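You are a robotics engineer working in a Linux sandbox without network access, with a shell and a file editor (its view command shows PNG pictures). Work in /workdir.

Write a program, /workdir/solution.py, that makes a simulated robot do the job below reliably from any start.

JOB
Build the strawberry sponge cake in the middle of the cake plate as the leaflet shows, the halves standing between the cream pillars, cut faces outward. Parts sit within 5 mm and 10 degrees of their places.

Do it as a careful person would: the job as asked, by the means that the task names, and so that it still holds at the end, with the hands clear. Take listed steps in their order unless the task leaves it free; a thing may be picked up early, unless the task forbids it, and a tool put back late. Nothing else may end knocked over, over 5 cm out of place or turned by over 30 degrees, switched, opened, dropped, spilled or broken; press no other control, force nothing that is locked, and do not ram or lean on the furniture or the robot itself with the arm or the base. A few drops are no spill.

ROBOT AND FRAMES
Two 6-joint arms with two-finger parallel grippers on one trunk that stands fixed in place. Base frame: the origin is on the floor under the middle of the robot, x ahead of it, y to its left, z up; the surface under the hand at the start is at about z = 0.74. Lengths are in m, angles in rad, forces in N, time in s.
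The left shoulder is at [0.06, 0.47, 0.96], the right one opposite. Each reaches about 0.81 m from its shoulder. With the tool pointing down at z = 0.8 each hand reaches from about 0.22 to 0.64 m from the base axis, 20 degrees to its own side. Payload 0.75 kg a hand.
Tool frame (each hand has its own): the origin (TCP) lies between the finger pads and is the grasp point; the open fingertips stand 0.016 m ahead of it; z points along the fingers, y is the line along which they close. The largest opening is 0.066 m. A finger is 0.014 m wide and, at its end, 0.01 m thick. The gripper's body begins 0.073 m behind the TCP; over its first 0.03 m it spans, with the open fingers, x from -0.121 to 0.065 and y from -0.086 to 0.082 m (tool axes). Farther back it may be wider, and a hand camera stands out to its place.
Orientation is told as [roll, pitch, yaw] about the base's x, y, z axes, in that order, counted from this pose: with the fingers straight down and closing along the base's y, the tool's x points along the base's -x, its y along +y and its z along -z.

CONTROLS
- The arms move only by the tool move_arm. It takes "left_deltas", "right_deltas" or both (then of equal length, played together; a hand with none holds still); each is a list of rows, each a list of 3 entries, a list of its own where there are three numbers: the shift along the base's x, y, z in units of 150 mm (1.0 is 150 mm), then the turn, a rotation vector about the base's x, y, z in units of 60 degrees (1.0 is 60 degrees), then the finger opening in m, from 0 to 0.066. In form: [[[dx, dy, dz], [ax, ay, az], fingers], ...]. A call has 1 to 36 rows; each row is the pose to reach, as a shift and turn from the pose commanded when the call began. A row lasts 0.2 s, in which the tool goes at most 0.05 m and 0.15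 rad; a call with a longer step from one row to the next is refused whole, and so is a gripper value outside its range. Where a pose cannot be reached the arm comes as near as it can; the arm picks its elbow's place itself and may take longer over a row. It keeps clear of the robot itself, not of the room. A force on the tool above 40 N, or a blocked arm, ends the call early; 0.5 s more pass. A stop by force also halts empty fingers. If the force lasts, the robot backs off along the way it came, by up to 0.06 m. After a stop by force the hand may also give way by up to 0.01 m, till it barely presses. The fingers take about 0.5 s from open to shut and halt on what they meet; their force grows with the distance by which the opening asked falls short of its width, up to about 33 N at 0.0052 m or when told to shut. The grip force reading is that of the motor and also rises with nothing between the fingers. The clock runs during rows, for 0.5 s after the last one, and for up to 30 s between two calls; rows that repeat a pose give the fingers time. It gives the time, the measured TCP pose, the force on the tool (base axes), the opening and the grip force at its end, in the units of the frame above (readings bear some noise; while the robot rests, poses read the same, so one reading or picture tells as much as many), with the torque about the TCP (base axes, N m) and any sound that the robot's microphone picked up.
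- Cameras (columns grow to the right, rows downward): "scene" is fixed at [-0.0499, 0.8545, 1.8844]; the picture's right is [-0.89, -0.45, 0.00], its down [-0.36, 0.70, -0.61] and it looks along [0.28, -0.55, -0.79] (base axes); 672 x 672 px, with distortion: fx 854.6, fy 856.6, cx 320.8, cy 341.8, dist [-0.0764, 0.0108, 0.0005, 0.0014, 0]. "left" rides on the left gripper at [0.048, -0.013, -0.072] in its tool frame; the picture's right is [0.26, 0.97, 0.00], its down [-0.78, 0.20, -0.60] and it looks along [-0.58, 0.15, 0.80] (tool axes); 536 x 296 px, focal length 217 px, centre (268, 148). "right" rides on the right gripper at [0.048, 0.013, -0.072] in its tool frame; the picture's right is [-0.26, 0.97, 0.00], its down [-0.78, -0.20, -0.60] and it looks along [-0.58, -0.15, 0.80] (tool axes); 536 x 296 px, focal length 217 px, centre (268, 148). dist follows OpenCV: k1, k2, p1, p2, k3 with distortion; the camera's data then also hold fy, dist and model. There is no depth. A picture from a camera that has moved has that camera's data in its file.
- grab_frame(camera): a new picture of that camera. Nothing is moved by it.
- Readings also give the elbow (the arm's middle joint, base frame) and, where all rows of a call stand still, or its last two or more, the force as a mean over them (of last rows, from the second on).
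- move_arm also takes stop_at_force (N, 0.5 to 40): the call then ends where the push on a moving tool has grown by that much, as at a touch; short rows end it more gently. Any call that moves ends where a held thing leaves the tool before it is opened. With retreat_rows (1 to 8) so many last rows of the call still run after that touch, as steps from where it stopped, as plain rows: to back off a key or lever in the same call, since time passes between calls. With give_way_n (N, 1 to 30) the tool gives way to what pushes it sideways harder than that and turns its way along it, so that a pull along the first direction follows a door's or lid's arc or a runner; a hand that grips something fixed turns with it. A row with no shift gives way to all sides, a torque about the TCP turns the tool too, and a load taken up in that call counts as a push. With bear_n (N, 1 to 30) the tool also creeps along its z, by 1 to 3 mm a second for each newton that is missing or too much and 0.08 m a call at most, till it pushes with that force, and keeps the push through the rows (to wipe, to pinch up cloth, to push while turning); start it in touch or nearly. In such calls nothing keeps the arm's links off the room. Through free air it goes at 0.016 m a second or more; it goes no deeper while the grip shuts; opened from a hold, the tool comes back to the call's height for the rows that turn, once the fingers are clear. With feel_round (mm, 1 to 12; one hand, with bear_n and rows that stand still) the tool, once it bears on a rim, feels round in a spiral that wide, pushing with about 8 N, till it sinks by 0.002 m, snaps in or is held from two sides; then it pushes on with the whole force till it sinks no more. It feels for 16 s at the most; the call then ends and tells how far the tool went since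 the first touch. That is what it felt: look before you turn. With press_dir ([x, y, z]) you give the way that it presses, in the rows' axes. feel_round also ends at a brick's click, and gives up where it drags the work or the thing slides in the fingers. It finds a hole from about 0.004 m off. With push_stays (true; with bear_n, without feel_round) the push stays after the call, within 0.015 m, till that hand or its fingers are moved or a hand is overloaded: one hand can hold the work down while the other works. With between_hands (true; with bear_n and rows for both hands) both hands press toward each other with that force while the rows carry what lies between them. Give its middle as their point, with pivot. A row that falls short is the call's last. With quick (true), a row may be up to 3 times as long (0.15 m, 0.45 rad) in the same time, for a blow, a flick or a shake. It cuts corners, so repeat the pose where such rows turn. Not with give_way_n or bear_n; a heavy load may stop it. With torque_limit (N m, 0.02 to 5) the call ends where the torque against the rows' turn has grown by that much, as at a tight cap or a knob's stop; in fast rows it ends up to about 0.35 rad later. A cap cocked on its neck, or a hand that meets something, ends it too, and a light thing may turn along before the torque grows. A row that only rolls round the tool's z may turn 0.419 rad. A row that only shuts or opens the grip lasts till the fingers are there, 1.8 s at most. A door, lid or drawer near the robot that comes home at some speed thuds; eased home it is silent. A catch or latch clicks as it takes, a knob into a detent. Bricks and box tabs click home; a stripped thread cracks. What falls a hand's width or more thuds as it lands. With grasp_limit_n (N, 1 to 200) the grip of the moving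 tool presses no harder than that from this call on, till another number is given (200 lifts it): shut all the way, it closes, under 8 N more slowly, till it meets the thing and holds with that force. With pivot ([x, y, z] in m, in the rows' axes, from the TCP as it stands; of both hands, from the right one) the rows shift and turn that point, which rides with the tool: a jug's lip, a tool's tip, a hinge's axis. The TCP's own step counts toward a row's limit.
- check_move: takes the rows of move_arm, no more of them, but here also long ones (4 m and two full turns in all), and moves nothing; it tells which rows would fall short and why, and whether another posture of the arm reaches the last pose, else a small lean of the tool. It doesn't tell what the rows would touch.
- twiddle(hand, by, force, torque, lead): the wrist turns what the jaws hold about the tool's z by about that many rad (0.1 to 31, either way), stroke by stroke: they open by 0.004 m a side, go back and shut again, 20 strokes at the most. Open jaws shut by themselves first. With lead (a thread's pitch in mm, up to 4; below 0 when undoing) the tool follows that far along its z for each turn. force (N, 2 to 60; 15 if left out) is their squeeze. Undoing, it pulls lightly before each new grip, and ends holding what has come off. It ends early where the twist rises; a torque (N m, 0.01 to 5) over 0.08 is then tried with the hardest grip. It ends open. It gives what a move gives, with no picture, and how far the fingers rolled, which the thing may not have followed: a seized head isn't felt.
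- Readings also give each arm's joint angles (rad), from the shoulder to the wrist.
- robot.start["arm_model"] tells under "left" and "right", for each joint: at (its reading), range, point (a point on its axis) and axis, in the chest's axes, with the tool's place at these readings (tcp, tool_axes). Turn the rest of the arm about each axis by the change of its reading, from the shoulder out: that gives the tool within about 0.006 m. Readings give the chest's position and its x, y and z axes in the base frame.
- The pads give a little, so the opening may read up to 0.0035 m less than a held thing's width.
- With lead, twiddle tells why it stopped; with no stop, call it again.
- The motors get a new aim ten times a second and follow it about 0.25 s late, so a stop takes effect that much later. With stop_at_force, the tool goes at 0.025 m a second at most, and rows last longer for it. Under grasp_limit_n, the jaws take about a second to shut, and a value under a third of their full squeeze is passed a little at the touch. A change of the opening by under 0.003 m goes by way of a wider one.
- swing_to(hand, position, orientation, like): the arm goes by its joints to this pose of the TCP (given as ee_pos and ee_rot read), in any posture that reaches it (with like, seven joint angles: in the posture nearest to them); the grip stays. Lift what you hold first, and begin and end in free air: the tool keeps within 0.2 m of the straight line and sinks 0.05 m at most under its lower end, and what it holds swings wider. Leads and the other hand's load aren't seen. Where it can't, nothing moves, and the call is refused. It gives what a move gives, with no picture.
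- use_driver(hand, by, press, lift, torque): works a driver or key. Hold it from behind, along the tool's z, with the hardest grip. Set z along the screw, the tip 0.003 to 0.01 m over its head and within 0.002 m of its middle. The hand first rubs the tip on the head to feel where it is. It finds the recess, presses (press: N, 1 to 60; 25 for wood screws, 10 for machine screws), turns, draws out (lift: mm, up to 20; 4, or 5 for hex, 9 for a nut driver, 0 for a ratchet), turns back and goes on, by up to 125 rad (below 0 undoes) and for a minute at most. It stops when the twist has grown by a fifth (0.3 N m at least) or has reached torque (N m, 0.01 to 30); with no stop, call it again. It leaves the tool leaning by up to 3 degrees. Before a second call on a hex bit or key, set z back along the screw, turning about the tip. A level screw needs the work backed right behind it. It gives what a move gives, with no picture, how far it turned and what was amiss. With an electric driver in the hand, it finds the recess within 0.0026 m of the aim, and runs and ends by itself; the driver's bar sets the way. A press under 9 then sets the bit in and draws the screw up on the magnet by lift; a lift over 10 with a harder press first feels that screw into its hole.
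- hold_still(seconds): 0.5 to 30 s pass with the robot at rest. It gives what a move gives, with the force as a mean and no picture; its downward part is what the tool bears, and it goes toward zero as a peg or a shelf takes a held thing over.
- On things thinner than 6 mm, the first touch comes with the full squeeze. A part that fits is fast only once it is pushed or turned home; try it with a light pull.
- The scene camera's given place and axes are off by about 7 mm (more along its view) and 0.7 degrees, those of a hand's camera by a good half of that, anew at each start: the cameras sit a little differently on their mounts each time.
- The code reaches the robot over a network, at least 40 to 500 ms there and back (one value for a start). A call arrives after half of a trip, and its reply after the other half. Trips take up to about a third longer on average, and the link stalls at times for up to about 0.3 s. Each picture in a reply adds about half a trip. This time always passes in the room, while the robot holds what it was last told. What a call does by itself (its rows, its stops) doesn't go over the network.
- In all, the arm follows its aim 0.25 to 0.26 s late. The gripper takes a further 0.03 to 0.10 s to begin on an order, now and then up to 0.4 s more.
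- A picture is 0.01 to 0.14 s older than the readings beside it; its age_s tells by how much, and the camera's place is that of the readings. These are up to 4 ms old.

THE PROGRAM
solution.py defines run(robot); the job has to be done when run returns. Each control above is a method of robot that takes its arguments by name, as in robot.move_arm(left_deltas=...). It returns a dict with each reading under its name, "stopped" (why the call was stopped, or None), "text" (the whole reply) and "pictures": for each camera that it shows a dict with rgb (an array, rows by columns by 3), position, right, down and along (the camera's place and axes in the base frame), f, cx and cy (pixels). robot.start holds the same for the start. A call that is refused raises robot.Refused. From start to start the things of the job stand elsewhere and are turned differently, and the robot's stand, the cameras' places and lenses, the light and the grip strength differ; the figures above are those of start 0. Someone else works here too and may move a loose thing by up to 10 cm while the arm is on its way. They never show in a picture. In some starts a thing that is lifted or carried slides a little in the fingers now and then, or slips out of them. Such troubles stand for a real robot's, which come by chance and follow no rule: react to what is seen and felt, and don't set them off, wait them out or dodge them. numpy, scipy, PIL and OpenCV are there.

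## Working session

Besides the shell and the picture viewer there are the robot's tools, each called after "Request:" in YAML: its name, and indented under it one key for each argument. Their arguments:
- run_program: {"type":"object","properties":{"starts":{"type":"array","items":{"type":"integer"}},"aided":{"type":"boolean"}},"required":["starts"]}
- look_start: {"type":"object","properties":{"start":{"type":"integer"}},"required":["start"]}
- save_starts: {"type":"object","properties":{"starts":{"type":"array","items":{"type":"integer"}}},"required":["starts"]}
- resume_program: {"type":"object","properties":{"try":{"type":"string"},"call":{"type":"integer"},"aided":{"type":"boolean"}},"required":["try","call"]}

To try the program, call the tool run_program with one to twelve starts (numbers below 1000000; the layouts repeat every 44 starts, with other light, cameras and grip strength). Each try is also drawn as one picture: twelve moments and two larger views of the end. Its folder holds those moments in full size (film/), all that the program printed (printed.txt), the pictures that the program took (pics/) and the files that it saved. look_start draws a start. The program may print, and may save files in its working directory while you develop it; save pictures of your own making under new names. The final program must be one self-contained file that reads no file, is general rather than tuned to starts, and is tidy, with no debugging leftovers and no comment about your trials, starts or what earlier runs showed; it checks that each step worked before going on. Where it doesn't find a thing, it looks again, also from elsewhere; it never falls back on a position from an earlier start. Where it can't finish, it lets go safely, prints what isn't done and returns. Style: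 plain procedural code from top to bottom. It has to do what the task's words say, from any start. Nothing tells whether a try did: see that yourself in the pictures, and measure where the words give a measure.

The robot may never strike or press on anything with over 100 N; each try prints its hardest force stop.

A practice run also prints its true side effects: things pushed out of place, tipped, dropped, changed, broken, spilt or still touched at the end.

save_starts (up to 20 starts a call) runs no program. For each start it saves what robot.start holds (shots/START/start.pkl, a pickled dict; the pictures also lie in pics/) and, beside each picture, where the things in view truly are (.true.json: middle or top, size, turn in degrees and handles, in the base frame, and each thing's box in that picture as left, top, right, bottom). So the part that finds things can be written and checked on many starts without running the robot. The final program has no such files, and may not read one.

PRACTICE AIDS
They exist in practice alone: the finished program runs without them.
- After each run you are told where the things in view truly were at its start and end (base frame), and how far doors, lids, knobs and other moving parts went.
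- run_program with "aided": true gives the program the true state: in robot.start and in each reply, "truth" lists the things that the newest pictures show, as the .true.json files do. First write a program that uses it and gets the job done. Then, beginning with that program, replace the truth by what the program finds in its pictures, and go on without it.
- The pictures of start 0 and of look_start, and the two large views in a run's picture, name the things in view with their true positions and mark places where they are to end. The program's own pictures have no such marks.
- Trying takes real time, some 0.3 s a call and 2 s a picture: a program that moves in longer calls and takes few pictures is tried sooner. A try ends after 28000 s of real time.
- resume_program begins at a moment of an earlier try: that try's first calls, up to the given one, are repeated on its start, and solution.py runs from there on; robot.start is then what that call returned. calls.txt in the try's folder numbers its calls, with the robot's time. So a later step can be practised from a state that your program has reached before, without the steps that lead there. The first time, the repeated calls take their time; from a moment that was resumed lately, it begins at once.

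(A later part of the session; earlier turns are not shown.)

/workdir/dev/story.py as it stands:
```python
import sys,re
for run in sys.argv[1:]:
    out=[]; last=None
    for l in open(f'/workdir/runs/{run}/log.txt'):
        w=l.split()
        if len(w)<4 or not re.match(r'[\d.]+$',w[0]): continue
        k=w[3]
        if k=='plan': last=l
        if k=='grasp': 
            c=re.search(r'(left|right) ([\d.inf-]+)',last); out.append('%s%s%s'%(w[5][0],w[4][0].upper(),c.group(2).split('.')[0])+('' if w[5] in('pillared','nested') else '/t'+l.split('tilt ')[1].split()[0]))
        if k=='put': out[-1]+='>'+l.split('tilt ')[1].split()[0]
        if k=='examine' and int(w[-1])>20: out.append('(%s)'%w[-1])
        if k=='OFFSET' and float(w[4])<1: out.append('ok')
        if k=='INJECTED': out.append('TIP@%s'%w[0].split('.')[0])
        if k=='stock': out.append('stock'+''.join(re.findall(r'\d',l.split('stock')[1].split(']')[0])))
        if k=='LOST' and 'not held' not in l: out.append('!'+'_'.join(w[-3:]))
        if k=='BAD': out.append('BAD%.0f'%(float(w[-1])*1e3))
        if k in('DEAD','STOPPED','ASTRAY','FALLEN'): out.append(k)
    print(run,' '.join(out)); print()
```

Request:
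run_program:
  starts: [189,205,208,221,223,226,230,232,235,238,242,246]
  aided: true

```text
start 189: the program ran to its end; ended at 2043 s after 1210 calls; force stops 0; side effects: sc rose on the floor; picture: runs/026_start189/film.png
truly, at the start (base frame, m): cake plate middle [0.462, 0.049, 0.745], turned 0.0 degrees; pillared sponge middle [0.585, 0.315, 0.806], turned -90.0 degrees; nested sponge middle [0.585, -0.295, 0.797], turned -90.0 degrees; strawberry half middle [0.437, 0.209, 0.76], turned 79.0 degrees; strawberry half middle [0.459, 0.427, 0.76], turned 176.0 degrees; strawberry half middle [0.579, 0.48, 0.756], turned -87.0 degrees; strawberry half middle [0.605, 0.137, 0.756], turned 0.0 degrees; strawberry half middle [0.423, 0.26, 0.76], turned 136.0 degrees; strawberry half middle [0.389, 0.409, 0.76], turned -156.0 degrees; hulled strawberry middle [0.385, -0.39, 0.76], turned -90.0 degrees; hulled strawberry middle [0.385, -0.324, 0.76], turned -43.0 degrees; hulled strawberry middle [0.385, -0.258, 0.76], turned 4.0 degrees; hulled strawberry middle [0.451, -0.39, 0.76], turned 51.0 degrees; hulled strawberry middle [0.451, -0.324, 0.76], turned 98.0 degrees; hulled strawberry middle [0.452, -0.241, 0.76], turned -125.0 degrees; flower pick middle [0.484, 0.216, 0.787], turned -90.0 degrees
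truly, at the end (base frame, m): cake plate middle [0.462, 0.049, 0.745], turned 0.0 degrees; pillared sponge middle [0.463, 0.049, 0.782], turned 151.0 degrees; nested sponge middle [0.462, 0.049, 0.837], turned -89.0 degrees; strawberry half middle [0.411, 0.016, 0.796], turned -148.0 degrees; strawberry half middle [0.409, 0.08, 0.796], turned 151.0 degrees; strawberry half middle [0.461, 0.112, 0.796], turned 91.0 degrees; hulled strawberry middle [0.434, 0.097, 0.86], turned -90.0 degrees; hulled strawberry middle [0.405, 0.047, 0.86], turned -58.0 degrees; hulled strawberry middle [0.488, 0.1, 0.86], turned 48.0 degrees; hulled strawberry middle [0.435, 0.0, 0.86], turned 51.0 degrees; hulled strawberry middle [0.517, 0.05, 0.86], turned 68.0 degrees; hulled strawberry middle [0.49, 0.0, 0.86], turned -140.0 degrees; flower pick middle [0.461, 0.049, 0.831], turned -97.0 degrees; filling tray middle [0.51, 0.315, 0.757], turned -90.0 degrees; topping tray middle [0.51, -0.295, 0.757], turned -90.0 degrees
Not done: rose. Reason: a rose cannot be found.

start 205: the program ran to its end; ended at 1569 s after 837 calls; force stops 0; side effects: none; picture: runs/026_start205/film.png
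truly, at the start (base frame, m): cake plate middle [0.518, -0.119, 0.745], turned 0.0 degrees; pillared sponge middle [0.635, 0.215, 0.806], turned -90.0 degrees; nested sponge middle [0.633, -0.398, 0.797], turned -90.0 degrees; strawberry half middle [0.623, 0.107, 0.76], turned 104.0 degrees; strawberry half middle [0.391, 0.025, 0.756], turned -156.0 degrees; strawberry half middle [0.692, 0.106, 0.76], turned 130.0 degrees; strawberry half middle [0.478, 0.277, 0.76], turned 63.0 degrees; strawberry half middle [0.502, 0.193, 0.76], turned 77.0 degrees; strawberry half middle [0.423, 0.12, 0.76], turned -165.0 degrees; hulled strawberry middle [0.432, -0.492, 0.76], turned -90.0 degrees; hulled strawberry middle [0.433, -0.426, 0.76], turned -43.0 degrees; hulled strawberry middle [0.446, -0.369, 0.76], turned 101.0 degrees; hulled strawberry middle [0.498, -0.492, 0.76], turned 51.0 degrees; hulled strawberry middle [0.499, -0.426, 0.76], turned 98.0 degrees; hulled strawberry middle [0.499, -0.36, 0.76], turned 145.0 degrees; flower pick middle [0.534, 0.116, 0.787], turned -90.0 degrees
truly, at the end (base frame, m): cake plate middle [0.518, -0.119, 0.745], turned 0.0 degrees; pillared sponge middle [0.518, -0.119, 0.782], turned -29.0 degrees; nested sponge middle [0.519, -0.119, 0.837], turned -90.0 degrees; strawberry half middle [0.52, -0.182, 0.796], turned -90.0 degrees; strawberry half middle [0.463, -0.15, 0.796], turned -149.0 degrees; hulled strawberry middle [0.464, -0.119, 0.86], turned -90.0 degrees; hulled strawberry middle [0.491, -0.167, 0.86], turned -43.0 degrees; hulled strawberry middle [0.49, -0.071, 0.86], turned 101.0 degrees; hulled strawberry middle [0.576, -0.118, 0.86], turned 51.0 degrees; hulled strawberry middle [0.546, -0.168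, 0.86], turned 99.0 degrees; hulled strawberry middle [0.545, -0.071, 0.86], turned 145.0 degrees; flower pick middle [0.519, -0.12, 0.831], turned -115.0 degrees; sugar rose middle [0.518, -0.12, 0.873], turned -128.0 degrees; topping tray middle [0.558, -0.397, 0.757], turned -90.0 degrees

start 208: the program ran to its end; ended at 1662 s after 923 calls; force stops 1, the hardest at 40 N; side effects: none; picture: runs/026_start208/film.png
truly, at the start (base frame, m): cake plate middle [0.535, 0.04, 0.745], turned 0.0 degrees; pillared sponge middle [0.585, 0.315, 0.806], turned -90.0 degrees; nested sponge middle [0.58, -0.266, 0.797], turned -89.0 degrees; strawberry half middle [0.323, 0.267, 0.756], turned -157.0 degrees; strawberry half middle [0.486, 0.426, 0.76], turned -121.0 degrees; strawberry half middle [0.311, 0.499, 0.756], turned 37.0 degrees; strawberry half middle [0.44, 0.503, 0.756], turned -57.0 degrees; strawberry half middle [0.462, 0.362, 0.76], turned 36.0 degrees; strawberry half middle [0.372, 0.504, 0.756], turned -147.0 degrees; hulled strawberry middle [0.382, -0.364, 0.76], turned -89.0 degrees; hulled strawberry middle [0.381, -0.298, 0.76], turned -42.0 degrees; hulled strawberry middle [0.379, -0.232, 0.76], turned 5.0 degrees; hulled strawberry middle [0.448, -0.363, 0.76], turned 52.0 degrees; hulled strawberry middle [0.447, -0.297, 0.76], turned 99.0 degrees; hulled strawberry middle [0.445, -0.231, 0.76], turned 146.0 degrees; flower pick middle [0.484, 0.216, 0.787], turned -90.0 degrees
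truly, at the end (base frame, m): cake plate middle [0.535, 0.039, 0.745], turned 0.0 degrees; pillared sponge middle [0.537, 0.04, 0.782], turned -31.0 degrees; nested sponge middle [0.536, 0.04, 0.837], turned -91.0 degrees; hulled strawberry middle [0.479, 0.042, 0.86], turned -134.0 degrees; hulled strawberry middle [0.566, 0.088, 0.86], turned -43.0 degrees; hulled strawberry middle [0.507, -0.008, 0.86], turned -9.0 degrees; hulled strawberry middle [0.592, 0.039, 0.86], turned 97.0 degrees; hulled strawberry middle [0.563, -0.009, 0.86], turned 69.0 degrees; hulled strawberry middle [0.509, 0.088, 0.86], turned 176.0 degrees; sugar rose middle [0.536, 0.041, 0.873], turned -48.0 degrees; filling tray middle [0.507, 0.314, 0.757], turned -90.0 degrees

start 221: the program ran to its end; ended at 1318 s after 728 calls; force stops 0; side effects: none; picture: runs/026_start221/film.png
truly, at the start (base frame, m): cake plate middle [0.49, -0.031, 0.745], turned 12.0 degrees; pillared sponge middle [0.585, 0.265, 0.806], turned -90.0 degrees; nested sponge middle [0.579, -0.383, 0.797], turned -93.0 degrees; strawberry half middle [0.414, 0.283, 0.76], turned 14.0 degrees; strawberry half middle [0.532, 0.46, 0.756], turned 60.0 degrees; strawberry half middle [0.329, 0.316, 0.756], turned -128.0 degrees; strawberry half middle [0.461, 0.231, 0.76], turned -68.0 degrees; strawberry half middle [0.481, 0.384, 0.76], turned 71.0 degrees; strawberry half middle [0.563, 0.144, 0.76], turned -165.0 degrees; hulled strawberry middle [0.364, -0.485, 0.76], turned -139.0 degrees; hulled strawberry middle [0.378, -0.403, 0.76], turned -46.0 degrees; hulled strawberry middle [0.381, -0.337, 0.76], turned 1.0 degrees; hulled strawberry middle [0.441, -0.472, 0.76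], turned 48.0 degrees; hulled strawberry middle [0.444, -0.406, 0.76], turned 95.0 degrees; hulled strawberry middle [0.447, -0.34, 0.76], turned 142.0 degrees; flower pick middle [0.484, 0.166, 0.787], turned -90.0 degrees
truly, at the end (base frame, m): cake plate middle [0.49, -0.031, 0.745], turned 12.0 degrees; pillared sponge middle [0.491, -0.031, 0.782], turned 90.0 degrees; nested sponge middle [0.491, -0.03, 0.837], turned -90.0 degrees; strawberry half middle [0.436, 0.0, 0.796], turned 149.0 degrees; strawberry half middle [0.493, 0.031, 0.796], turned 91.0 degrees; hulled strawberry middle [0.462, -0.08, 0.86], turned -139.0 degrees; hulled strawberry middle [0.436, -0.03, 0.86], turned -46.0 degrees; hulled strawberry middle [0.518, -0.078, 0.86], turned -14.0 degrees; hulled strawberry middle [0.464, 0.019, 0.86], turned 48.0 degrees; hulled strawberry middle [0.52, 0.019, 0.86], turned 81.0 degrees; hulled strawberry middle [0.547, -0.03, 0.86], turned 126.0 degrees; flower pick middle [0.491, -0.029, 0.831], turned -87.0 degrees; sugar rose middle [0.49, -0.029, 0.873], turned 80.0 degrees; topping tray middle [0.504, -0.38, 0.757], turned -93.0 degrees

start 223: the program ran to its end; ended at 1162 s after 635 calls; force stops 0; side effects: none; picture: runs/026_start223/film.png
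truly, at the start (base frame, m): cake plate middle [0.399, 0.008, 0.745], turned 3.0 degrees; pillared sponge middle [0.535, 0.315, 0.806], turned -90.0 degrees; nested sponge middle [0.535, -0.295, 0.797], turned -90.0 degrees; strawberry half middle [0.331, 0.321, 0.76], turned -27.0 degrees; strawberry half middle [0.259, 0.464, 0.756], turned -47.0 degrees; strawberry half middle [0.553, 0.018, 0.756], turned 155.0 degrees; strawberry half middle [0.362, 0.187, 0.76], turned 106.0 degrees; strawberry half middle [0.525, 0.426, 0.76], turned 22.0 degrees; strawberry half middle [0.496, 0.513, 0.756], turned 83.0 degrees; hulled strawberry middle [0.335, -0.39, 0.76], turned -90.0 degrees; hulled strawberry middle [0.335, -0.324, 0.76], turned -43.0 degrees; hulled strawberry middle [0.335, -0.258, 0.76], turned 4.0 degrees; hulled strawberry middle [0.401, -0.39, 0.76], turned 51.0 degrees; hulled strawberry middle [0.403, -0.31, 0.76], turned 178.0 degrees; flower pick middle [0.434, 0.216, 0.787], turned -90.0 degrees; sugar rose middle [0.393, -0.219, 0.772], turned -134.0 degrees
truly, at the end (base frame, m): cake plate middle [0.399, 0.008, 0.745], turned 3.0 degrees; pillared sponge middle [0.398, 0.008, 0.782], turned 30.0 degrees; nested sponge middle [0.399, 0.008, 0.837], turned -90.0 degrees; hulled strawberry middle [0.371, -0.039, 0.86], turned -90.0 degrees; hulled strawberry middle [0.343, 0.009, 0.86], turned -47.0 degrees; hulled strawberry middle [0.428, 0.056, 0.86], turned -41.0 degrees; hulled strawberry middle [0.427, -0.041, 0.86], turned 50.0 degrees; hulled strawberry middle [0.454, 0.007, 0.86], turned 178.0 degrees; hulled strawberry middle [0.371, 0.055, 0.86], turned 118.0 degrees; flower pick middle [0.399, 0.007, 0.831], turned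 -88.0 degrees; sugar rose middle [0.398, 0.008, 0.873], turned -41.0 degrees; filling tray middle [0.46, 0.315, 0.757], turned -90.0 degrees; topping tray middle [0.46, -0.295, 0.757], turned -90.0 degrees

start 226: the program ran to its end; ended at 1526 s after 884 calls; force stops 0; side effects: none; picture: runs/026_start226/film.png
truly, at the start (base frame, m): cake plate middle [0.489, -0.058, 0.745], turned -2.0 degrees; pillared sponge middle [0.618, 0.251, 0.806], turned -91.0 degrees; nested sponge middle [0.622, -0.346, 0.797], turned -93.0 degrees; strawberry half middle [0.61, 0.136, 0.76], turned -98.0 degrees; strawberry half middle [0.458, 0.301, 0.76], turned -166.0 degrees; strawberry half middle [0.556, 0.135, 0.76], turned 134.0 degrees; strawberry half middle [0.452, 0.242, 0.76], turned 31.0 degrees; strawberry half middle [0.401, 0.377, 0.76], turned -132.0 degrees; strawberry half middle [0.519, 0.474, 0.756], turned 87.0 degrees; hulled strawberry middle [0.417, -0.43, 0.76], turned -93.0 degrees; hulled strawberry middle [0.434, -0.369, 0.76], turned 6.0 degrees; hulled strawberry middle [0.424, -0.298, 0.76], turned 1.0 degrees; hulled strawberry middle [0.483, -0.418, 0.76], turned -117.0 degrees; hulled strawberry middle [0.486, -0.368, 0.76], turned 95.0 degrees; hulled strawberry middle [0.505, -0.294, 0.76], turned -123.0 degrees; flower pick middle [0.514, 0.154, 0.787], turned -91.0 degrees
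truly, at the end (base frame, m): cake plate middle [0.489, -0.058, 0.745], turned -2.0 degrees; pillared sponge middle [0.491, -0.059, 0.782], turned 90.0 degrees; nested sponge middle [0.494, -0.059, 0.837], turned -90.0 degrees; strawberry half middle [0.436, -0.091, 0.796], turned -150.0 degrees; strawberry half middle [0.489, -0.121, 0.796], turned -90.0 degrees; strawberry half middle [0.545, -0.091, 0.796], turned -31.0 degrees; hulled strawberry middle [0.465, -0.107, 0.86], turned -94.0 degrees; hulled strawberry middle [0.522, -0.107, 0.86], turned 6.0 degrees; hulled strawberry middle [0.437, -0.059, 0.86], turned 1.0 degrees; hulled strawberry middle [0.549, -0.06, 0.86], turned -132.0 degrees; hulled strawberry middle [0.522, -0.011, 0.86], turned -139.0 degrees; flower pick middle [0.494, -0.058, 0.831], turned -1.0 degrees; sugar rose middle [0.494, -0.057, 0.873], turned -106.0 degrees; topping tray middle [0.547, -0.342, 0.757], turned -93.0 degrees

start 230: the program ran to its end; ended at 1025 s after 566 calls; force stops 0; side effects: none; picture: runs/026_start230/film.png
truly, at the start (base frame, m): cake plate middle [0.457, 0.016, 0.745], turned 5.0 degrees; pillared sponge middle [0.585, 0.315, 0.806], turned -90.0 degrees; nested sponge middle [0.563, -0.322, 0.797], turned -90.0 degrees; strawberry half middle [0.312, 0.253, 0.756], turned 48.0 degrees; strawberry half middle [0.356, 0.212, 0.76], turned 165.0 degrees; strawberry half middle [0.358, 0.337, 0.76], turned -96.0 degrees; strawberry half middle [0.357, 0.413, 0.76], turned -160.0 degrees; strawberry half middle [0.397, 0.203, 0.76], turned -58.0 degrees; strawberry half middle [0.315, 0.361, 0.756], turned -26.0 degrees; hulled strawberry middle [0.362, -0.415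, 0.76], turned -90.0 degrees; hulled strawberry middle [0.378, -0.354, 0.76], turned 133.0 degrees; hulled strawberry middle [0.363, -0.283, 0.76], turned 4.0 degrees; hulled strawberry middle [0.428, -0.416, 0.76], turned 51.0 degrees; hulled strawberry middle [0.429, -0.35, 0.76], turned 98.0 degrees; hulled strawberry middle [0.429, -0.284, 0.76], turned 145.0 degrees; flower pick middle [0.484, 0.215, 0.787], turned -90.0 degrees
truly, at the end (base frame, m): cake plate middle [0.458, 0.016, 0.745], turned 5.0 degrees; pillared sponge middle [0.458, 0.017, 0.782], turned 30.0 degrees; nested sponge middle [0.459, 0.017, 0.837], turned -90.0 degrees; strawberry half middle [0.403, -0.013, 0.796], turned -149.0 degrees; strawberry half middle [0.457, 0.08, 0.796], turned 88.0 degrees; strawberry half middle [0.403, 0.047, 0.796], turned 152.0 degrees; hulled strawberry middle [0.43, 0.065, 0.86], turned -90.0 degrees; hulled strawberry middle [0.402, 0.018, 0.86], turned 133.0 degrees; hulled strawberry middle [0.431, -0.031, 0.86], turned 4.0 degrees; hulled strawberry middle [0.486, 0.066, 0.86], turned 21.0 degrees; hulled strawberry middle [0.486, -0.031, 0.86], turned 97.0 degrees; hulled strawberry middle [0.515, 0.016, 0.86], turned 116.0 degrees; flower pick middle [0.458, 0.017, 0.831], turned -87.0 degrees; sugar rose middle [0.458, 0.017, 0.873], turned -103.0 degrees; topping tray middle [0.488, -0.321, 0.757], turned -90.0 degrees; filling tray middle [0.508, 0.315, 0.757], turned -90.0 degrees

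start 232: the program ran to its end; ended at 1381 s after 793 calls; force stops 0; side effects: none; picture: runs/026_start232/film.png
truly, at the start (base frame, m): cake plate middle [0.551, 0.045, 0.745], turned -1.0 degrees; pillared sponge middle [0.585, 0.365, 0.806], turned -90.0 degrees; nested sponge middle [0.585, -0.245, 0.797], turned -90.0 degrees; strawberry half middle [0.411, 0.573, 0.756], turned 101.0 degrees; strawberry half middle [0.334, 0.514, 0.756], turned -159.0 degrees; strawberry half middle [0.477, 0.354, 0.76], turned 36.0 degrees; strawberry half middle [0.369, 0.369, 0.76], turned -98.0 degrees; strawberry half middle [0.64, 0.24, 0.76], turned 135.0 degrees; strawberry half middle [0.424, 0.285, 0.76], turned 64.0 degrees; hulled strawberry middle [0.385, -0.34, 0.76], turned -90.0 degrees; hulled strawberry middle [0.385, -0.274, 0.76], turned -43.0 degrees; hulled strawberry middle [0.385, -0.208, 0.76], turned 4.0 degrees; hulled strawberry middle [0.451, -0.34, 0.76], turned 51.0 degrees; hulled strawberry middle [0.463, -0.275, 0.76], turned -172.0 degrees; hulled strawberry middle [0.451, -0.208, 0.76], turned 145.0 degrees; flower pick middle [0.484, 0.266, 0.787], turned -90.0 degrees
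truly, at the end (base frame, m): cake plate middle [0.551, 0.045, 0.745], turned -1.0 degrees; pillared sponge middle [0.552, 0.044, 0.782], turned 90.0 degrees; nested sponge middle [0.551, 0.044, 0.837], turned -90.0 degrees; hulled strawberry middle [0.496, 0.044, 0.86], turned -135.0 degrees; hulled strawberry middle [0.607, 0.045, 0.86], turned 1.0 degrees; hulled strawberry middle [0.523, 0.092, 0.86], turned -57.0 degrees; hulled strawberry middle [0.579, 0.092, 0.86], turned 51.0 degrees; hulled strawberry middle [0.523, -0.004, 0.86], turned 173.0 degrees; hulled strawberry middle [0.579, -0.004, 0.86], turned 116.0 degrees; flower pick middle [0.551, 0.044, 0.831], turned -90.0 degrees; sugar rose middle [0.551, 0.045, 0.873], turned -22.0 degrees; filling tray middle [0.51, 0.365, 0.757], turned -90.0 degrees

start 235: the program ran to its end; ended at 1626 s after 863 calls; force stops 1, the hardest at 40 N; side effects: none; picture: runs/026_start235/film.png
truly, at the start (base frame, m): cake plate middle [0.626, 0.067, 0.745], turned 13.0 degrees; pillared sponge middle [0.671, 0.364, 0.806], turned -91.0 degrees; nested sponge middle [0.675, -0.254, 0.797], turned -91.0 degrees; strawberry half middle [0.46, 0.516, 0.756], turned -95.0 degrees; strawberry half middle [0.461, 0.437, 0.76], turned -36.0 degrees; strawberry half middle [0.491, 0.247, 0.76], turned -144.0 degrees; strawberry half middle [0.644, 0.492, 0.76], turned 93.0 degrees; strawberry half middle [0.527, 0.41, 0.76], turned 134.0 degrees; strawberry half middle [0.54, 0.343, 0.76], turned 88.0 degrees; hulled strawberry middle [0.473, -0.344, 0.76], turned -91.0 degrees; hulled strawberry middle [0.475, -0.278, 0.76], turned -44.0 degrees; hulled strawberry middle [0.476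, -0.212, 0.76], turned 3.0 degrees; hulled strawberry middle [0.539, -0.346, 0.76], turned 50.0 degrees; hulled strawberry middle [0.558, -0.281, 0.76], turned -165.0 degrees; hulled strawberry middle [0.558, -0.209, 0.76], turned -103.0 degrees; flower pick middle [0.569, 0.265, 0.787], turned -91.0 degrees
truly, at the end (base frame, m): cake plate middle [0.626, 0.067, 0.745], turned 13.0 degrees; pillared sponge middle [0.627, 0.067, 0.782], turned 91.0 degrees; nested sponge middle [0.627, 0.068, 0.837], turned -89.0 degrees; strawberry half middle [0.627, 0.13, 0.796], turned 92.0 degrees; strawberry half middle [0.572, 0.096, 0.796], turned 151.0 degrees; hulled strawberry middle [0.652, 0.117, 0.86], turned -75.0 degrees; hulled strawberry middle [0.597, 0.116, 0.86], turned -29.0 degrees; hulled strawberry middle [0.572, 0.066, 0.86], turned 63.0 degrees; hulled strawberry middle [0.656, 0.019, 0.86], turned 5.0 degrees; hulled strawberry middle [0.601, 0.018, 0.86], turned 165.0 degrees; hulled strawberry middle [0.682, 0.069, 0.86], turned -118.0 degrees; flower pick middle [0.626, 0.068, 0.831], turned -75.0 degrees; sugar rose middle [0.626, 0.068, 0.873], turned 17.0 degrees

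start 238: the program ran to its end; ended at 1174 s after 684 calls; force stops 0; side effects: none; picture: runs/026_start238/film.png
truly, at the start (base frame, m): cake plate middle [0.456, -0.035, 0.745], turned -1.0 degrees; pillared sponge middle [0.469, 0.269, 0.806], turned -93.0 degrees; nested sponge middle [0.485, -0.345, 0.797], turned -90.0 degrees; strawberry half middle [0.334, 0.28, 0.76], turned -4.0 degrees; strawberry half middle [0.349, 0.347, 0.76], turned 26.0 degrees; strawberry half middle [0.344, 0.469, 0.756], turned -120.0 degrees; strawberry half middle [0.444, 0.395, 0.76], turned -106.0 degrees; strawberry half middle [0.469, 0.143, 0.76], turned 125.0 degrees; strawberry half middle [0.386, 0.396, 0.76], turned -120.0 degrees; hulled strawberry middle [0.285, -0.44, 0.76], turned -90.0 degrees; hulled strawberry middle [0.285, -0.374, 0.76], turned -43.0 degrees; hulled strawberry middle [0.285, -0.308, 0.76], turned 4.0 degrees; hulled strawberry middle [0.351, -0.44, 0.76], turned 51.0 degrees; hulled strawberry middle [0.351, -0.374, 0.76], turned 98.0 degrees; hulled strawberry middle [0.351, -0.308, 0.76], turned 145.0 degrees; flower pick middle [0.363, 0.176, 0.787], turned -93.0 degrees
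truly, at the end (base frame, m): cake plate middle [0.456, -0.035, 0.745], turned -1.0 degrees; pillared sponge middle [0.455, -0.035, 0.782], turned 29.0 degrees; nested sponge middle [0.455, -0.035, 0.837], turned -91.0 degrees; strawberry half middle [0.4, -0.066, 0.796], turned -152.0 degrees; strawberry half middle [0.452, -0.098, 0.796], turned -92.0 degrees; hulled strawberry middle [0.427, -0.083, 0.86], turned -90.0 degrees; hulled strawberry middle [0.399, -0.034, 0.86], turned -43.0 degrees; hulled strawberry middle [0.482, -0.084, 0.86], turned -11.0 degrees; hulled strawberry middle [0.429, 0.015, 0.86], turned 49.0 degrees; hulled strawberry middle [0.485, 0.014, 0.86], turned 67.0 degrees; hulled strawberry middle [0.512, -0.036, 0.86], turned 100.0 degrees; flower pick middle [0.455, -0.035, 0.831], turned -80.0 degrees; sugar rose middle [0.455, -0.035, 0.873], turned -109.0 degrees; topping tray middle [0.41, -0.345, 0.757], turned -90.0 degrees; filling tray middle [0.394, 0.274, 0.757], turned -93.0 degrees

start 242: the program ran to its end; ended at 1166 s after 653 calls; force stops 0; side effects: none; picture: runs/026_start242/film.png
truly, at the start (base frame, m): cake plate middle [0.428, 0.011, 0.745], turned 7.0 degrees; pillared sponge middle [0.535, 0.315, 0.806], turned -90.0 degrees; nested sponge middle [0.52, -0.342, 0.797], turned -93.0 degrees; strawberry half middle [0.276, 0.22, 0.756], turned 8.0 degrees; strawberry half middle [0.353, 0.503, 0.756], turned 101.0 degrees; strawberry half middle [0.608, 0.195, 0.76], turned -10.0 degrees; strawberry half middle [0.37, 0.391, 0.76], turned -162.0 degrees; strawberry half middle [0.61, 0.108, 0.756], turned -23.0 degrees; strawberry half middle [0.416, 0.413, 0.76], turned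 -23.0 degrees; hulled strawberry middle [0.315, -0.426, 0.76], turned -93.0 degrees; hulled strawberry middle [0.319, -0.36, 0.76], turned -46.0 degrees; hulled strawberry middle [0.323, -0.294, 0.76], turned 1.0 degrees; hulled strawberry middle [0.381, -0.429, 0.76], turned 48.0 degrees; hulled strawberry middle [0.385, -0.363, 0.76], turned 95.0 degrees; hulled strawberry middle [0.389, -0.298, 0.76], turned 142.0 degrees; flower pick middle [0.434, 0.216, 0.787], turned -90.0 degrees
truly, at the end (base frame, m): cake plate middle [0.428, 0.011, 0.745], turned 7.0 degrees; pillared sponge middle [0.43, 0.011, 0.782], turned 149.0 degrees; nested sponge middle [0.429, 0.011, 0.837], turned -90.0 degrees; strawberry half middle [0.376, 0.044, 0.796], turned 149.0 degrees; strawberry half middle [0.432, 0.072, 0.796], turned 90.0 degrees; hulled strawberry middle [0.402, 0.061, 0.86], turned -92.0 degrees; hulled strawberry middle [0.372, 0.011, 0.86], turned -46.0 degrees; hulled strawberry middle [0.4, -0.037, 0.86], turned 1.0 degrees; hulled strawberry middle [0.457, 0.061, 0.86], turned 16.0 degrees; hulled strawberry middle [0.484, 0.011, 0.86], turned 80.0 degrees; hulled strawberry middle [0.457, -0.039, 0.86], turned 141.0 degrees; flower pick middle [0.428, 0.011, 0.831], turned -91.0 degrees; sugar rose middle [0.428, 0.012, 0.873], turned 33.0 degrees; topping tray middle [0.445, -0.338, 0.757], turned -93.0 degrees; filling tray middle [0.46, 0.315, 0.757], turned -90.0 degrees

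start 246: the program ran to its end; ended at 3201 s after 2019 calls; force stops 24, the hardest at 40 N; side effects: sc half2 is still touched; sc half2 does not stay where it was left; picture: runs/026_start246/film.png
truly, at the start (base frame, m): cake plate middle [0.588, -0.021, 0.745], turned 3.0 degrees; pillared sponge middle [0.619, 0.27, 0.806], turned -90.0 degrees; nested sponge middle [0.619, -0.316, 0.797], turned -91.0 degrees; strawberry half middle [0.464, 0.241, 0.76], turned 45.0 degrees; strawberry half middle [0.403, 0.169, 0.76], turned -147.0 degrees; strawberry half middle [0.475, 0.296, 0.76], turned -83.0 degrees; strawberry half middle [0.606, 0.153, 0.76], turned 180.0 degrees; strawberry half middle [0.444, 0.182, 0.76], turned 162.0 degrees; strawberry half middle [0.512, 0.47, 0.756], turned -69.0 degrees; hulled strawberry middle [0.418, -0.408, 0.76], turned -91.0 degrees; hulled strawberry middle [0.419, -0.342, 0.76], turned -44.0 degrees; hulled strawberry middle [0.419, -0.279, 0.76], turned 6.0 degrees; hulled strawberry middle [0.484, -0.409, 0.76], turned 50.0 degrees; hulled strawberry middle [0.485, -0.343, 0.76], turned 97.0 degrees; hulled strawberry middle [0.486, -0.277, 0.76], turned 144.0 degrees; flower pick middle [0.517, 0.172, 0.787], turned -90.0 degrees
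truly, at the end (base frame, m): cake plate middle [0.589, -0.021, 0.745], turned 3.0 degrees; pillared sponge middle [0.554, 0.013, 0.782], turned 90.0 degrees; nested sponge middle [0.619, -0.316, 0.797], turned -91.0 degrees; strawberry half middle [0.551, -0.047, 0.796], turned -90.0 degrees; strawberry half middle [0.553, 0.075, 0.81], turned 91.0 degrees; strawberry half middle [0.606, 0.041, 0.796], turned 28.0 degrees; strawberry half middle [0.5, 0.045, 0.796], turned 150.0 degrees; strawberry half middle [0.602, -0.017, 0.796], turned -30.0 degrees; strawberry half middle [0.499, -0.018, 0.796], turned -149.0 degrees; hulled strawberry middle [0.418, -0.408, 0.76], turned -91.0 degrees; hulled strawberry middle [0.419, -0.342, 0.76], turned -44.0 degrees; hulled strawberry middle [0.419, -0.279, 0.76], turned 6.0 degrees; hulled strawberry middle [0.484, -0.409, 0.76], turned 50.0 degrees; hulled strawberry middle [0.485, -0.343, 0.76], turned 97.0 degrees; hulled strawberry middle [0.486, -0.277, 0.76], turned 144.0 degrees; flower pick middle [0.517, 0.172, 0.787], turned -90.0 degrees
dev time limit
```

```bash
cd /workdir; ls runs | tail -15; cat dev/ev.py | head -5; python3 dev/ev.py 026; wc -l src/*
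```

```text
025_start204
025_start205
025_start208
026_start189
026_start205
026_start208
026_start221
026_start223
026_start226
026_start230
026_start232
026_start235
026_start238
026_start242
026_start246
"""usage: ev.py PREFIX : true end errors from the truth in the logged shots"""
import glob,pickle,sys,numpy as np
np.set_printoptions(precision=1,suppress=True,linewidth=200)
def wrap(a,p): return (a+p/2)%p-p/2
def last(S,name,n,cond=lambda t:True):
026_start189 pil [1. 0.] nes [0. 0.] dyaw 0.0 [('flow', ([-1.,  0.]), (831.0), 0)]
   half  sponge [3.3 1.4 1.5 1.2 0.3 1.8] plate [2.7 1.8 2.2 1.4 1.2 1.5] yaw [1. 0. 1. 0. 1. 0.]
   berry sponge [0.8 1.4 2.3 0.2 1.  1.3] plate [0.8 1.4 2.3 0.2 1.  1.3]
026_start205 pil [0. 0.] nes [1. 0.] dyaw -1.0 [('flow', ([ 1., -1.]), (831.0), 0)]
   half  sponge [1.2 1.8 2.4 2.1 1.3 1.7] plate [1.2 1.8 2.4 2.1 1.3 1.7] yaw [ 0. -1.  0.  0.  0.  0.]
   berry sponge [1.  0.5 1.1 1.4 1.1 2.1] plate [2.  1.1 0.5 2.2 0.5 1.1]
026_start208 pil [2. 1.] nes [1. 1.] dyaw 0.0 [('flow', ([0., 1.]), (831.0), 0), ('suga', ([2., 2.]), (942.0), 1)]
   half  sponge [1.2 2.8 0.8 0.3 0.7 1.9] plate [1.1 3.2 1.5 2.  1.7 3.1] yaw [1. 0. 1. 0. 0. 0.]
   berry sponge [1.4 1.2 0.2 0.  0.2 1. ] plate [2.  2.4 1.3 1.4 1.3 1.1]
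026_start221 pil [1. 0.] nes [1. 1.] dyaw 0.0 [('flow', ([1., 2.]), (831.0), 0)]
   half  sponge [1.5 0.5 0.8 1.5 1.8 2.1] plate [0.8 1.1 1.5 2.1 0.8 3. ] yaw [ 0.  1.  0.  0. -1.  1.]
   berry sponge [1.8 1.  1.1 1.1 1.1 0. ] plate [0.5 2.2 1.5 2.5 2.5 1.4]
026_start223 pil [-1.  0.] nes [0. 0.] dyaw 0.0 [('flow', ([ 0., -1.]), (831.0), 0), ('suga', ([-1.,  0.]), (873.0), 3)]
   half  sponge [2.1 1.3 1.5 1.5 1.9 0.8] plate [3.  1.8 1.8 1.3 2.8 1.8] yaw [ 1.  1.  0. -1.  1.  0.]
   berry sponge [1.5 1.  1.1 0.5 1.4 1.5] plate [1.5 1.  1.1 0.5 1.4 1.5]
026_start226 pil [ 2. -1.] nes [ 5. -1.] dyaw 0.0 [('flow', ([5., 0.]), (831.0), 0)]
   half  sponge [2.1 1.9 1.8 2.1 1.9 1.5] plate [2.3 4.1 3.  1.5 1.8 3.5] yaw [ 0.  0.  0.  0. -2. -1.]
   berry sponge [1.1 0.5 1.  1.4 1.1 0.5] plate [4.  5.  4.1 4.5 4.3 5.2]
026_start230 pil [0. 1.] nes [1. 1.] dyaw 0.0 [('flow', ([0., 1.]), (831.0), 0), ('suga', ([-2.,  1.]), (946.0), 0)]
   half  sponge [1.9 1.8 2.5 1.8 1.3 1.9] plate [2.5 2.1 1.5 2.7 0.4 1.8] yaw [ 1.  0.  0. -2.  0.  2.]
   berry sponge [1.1 1.4 0.5 1.1 1.1 1. ] plate [0.5 2.  1.8 1.5 1.5 1. ]
026_start232 pil [ 1. -1.] nes [ 0. -1.] dyaw 0.0 [('flow', ([ 0., -1.]), (831.0), 0)]
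   half  sponge [1.8 0.4 0.8 2.4 2.5 1.1] plate [2.3 1.5 1.3 2.1 1.8 1.5] yaw [ 1. -1.  0.  0.  1.  1.]
   berry sponge [1.  1.  0.5 0.5 0.5 0.5] plate [1.4 0.  1.5 1.5 0.5 0.5]
026_start235 pil [1. 0.] nes [1. 1.] dyaw 0.0 [('flow', ([0., 1.]), (831.0), 0), ('suga', ([0., 1.]), (873.0), 4)]
   half  sponge [1.9 1.5 3.3 1.8 0.8 0.4] plate [2.6 0.8 4.2 1.4 1.5 1.3] yaw [1. 0. 0. 0. 0. 1.]
   berry sponge [2.1 1.2 1.4 1.  1.5 1. ] plate [1.5 1.  2.  1.2 2.1 1. ]
026_start238 pil [-1.  0.] nes [-1.  0.] dyaw 0.0 [('flow', ([-1.,  0.]), (831.0), 0), ('suga', ([ -59., -500.]), (753.0), 64)]
   half  sponge [1.7 3.1 2.4 0.8 0.7 2.4] plate [2.5 2.5 3.3 0.4 1.  1.8] yaw [-1. -1. -1. -1.  0.  0.]
   berry sponge [0.8 0.  0.2 1.5 1.5 1. ] plate [0.2 1.  1.1 1.  1.  0. ]
026_start242 pil [2. 0.] nes [1. 0.] dyaw 1.0 [('flow', ([0., 0.]), (831.0), 0), ('suga', ([0., 1.]), (873.0), 0)]
   half  sponge [1.8 1.3 2.2 0.8 1.  2.7] plate [1.5 3.3 0.3 2.4 3.  2.7] yaw [0. 0. 0. 0. 1. 1.]
   berry sponge [1.8 1.  1.1 1.5 1.  1.5] plate [2.5 0.  0.5 1.8 0.  1.8]
026_start246 pil [-35.  34.] nes [  30. -295.] dyaw -1.0 [('flow', ([-72., 193.]), (787.0), 2), ('suga', ([-196., -228.]), (772.0), 151)]
   half  sponge [3.4 7.2 3.  1.5 5.3 1.8] plate [52.  42.2 47.9 50.2 53.2 49.9] yaw [ 0.  0. -2.  0.  0.  1.]
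   berry sponge [172.3 146.5 115.3  82.9  85.9 148.4] plate [404.7 341.6 348.4 326.5 261.2 283. ]
  188 src/10_head.py
  118 src/15_kinds.py
   74 src/20_room.py
  121 src/30_motion.py
  224 src/40_camera.py
  156 src/50_parts.py
   88 src/55_look.py
  261 src/57_find.py
  196 src/60_plan.py
  198 src/70_carry.py
  220 src/80_job.py
   67 src/90_run.py
 1911 total
```

```bash
cd /workdir; python3 dev/story.py 026_start246 | cut -c1-220 | head -150
```

```text
026_start246 stock0000 pL2>45 ok pR1 STOPPED ASTRAY>38 ok pR1>38 hL3/t23>23 ok hL3/t23>23 ok pL-2>38 hL3/t23>23 ok hL3/t23>23 ok pL0>38 hL4/t23>23 ok pL0>38 hL9/t30>30 hL3/t23>23 ok pR2>38 ok pR2 STOPPED ASTRAY STOPPED A
```

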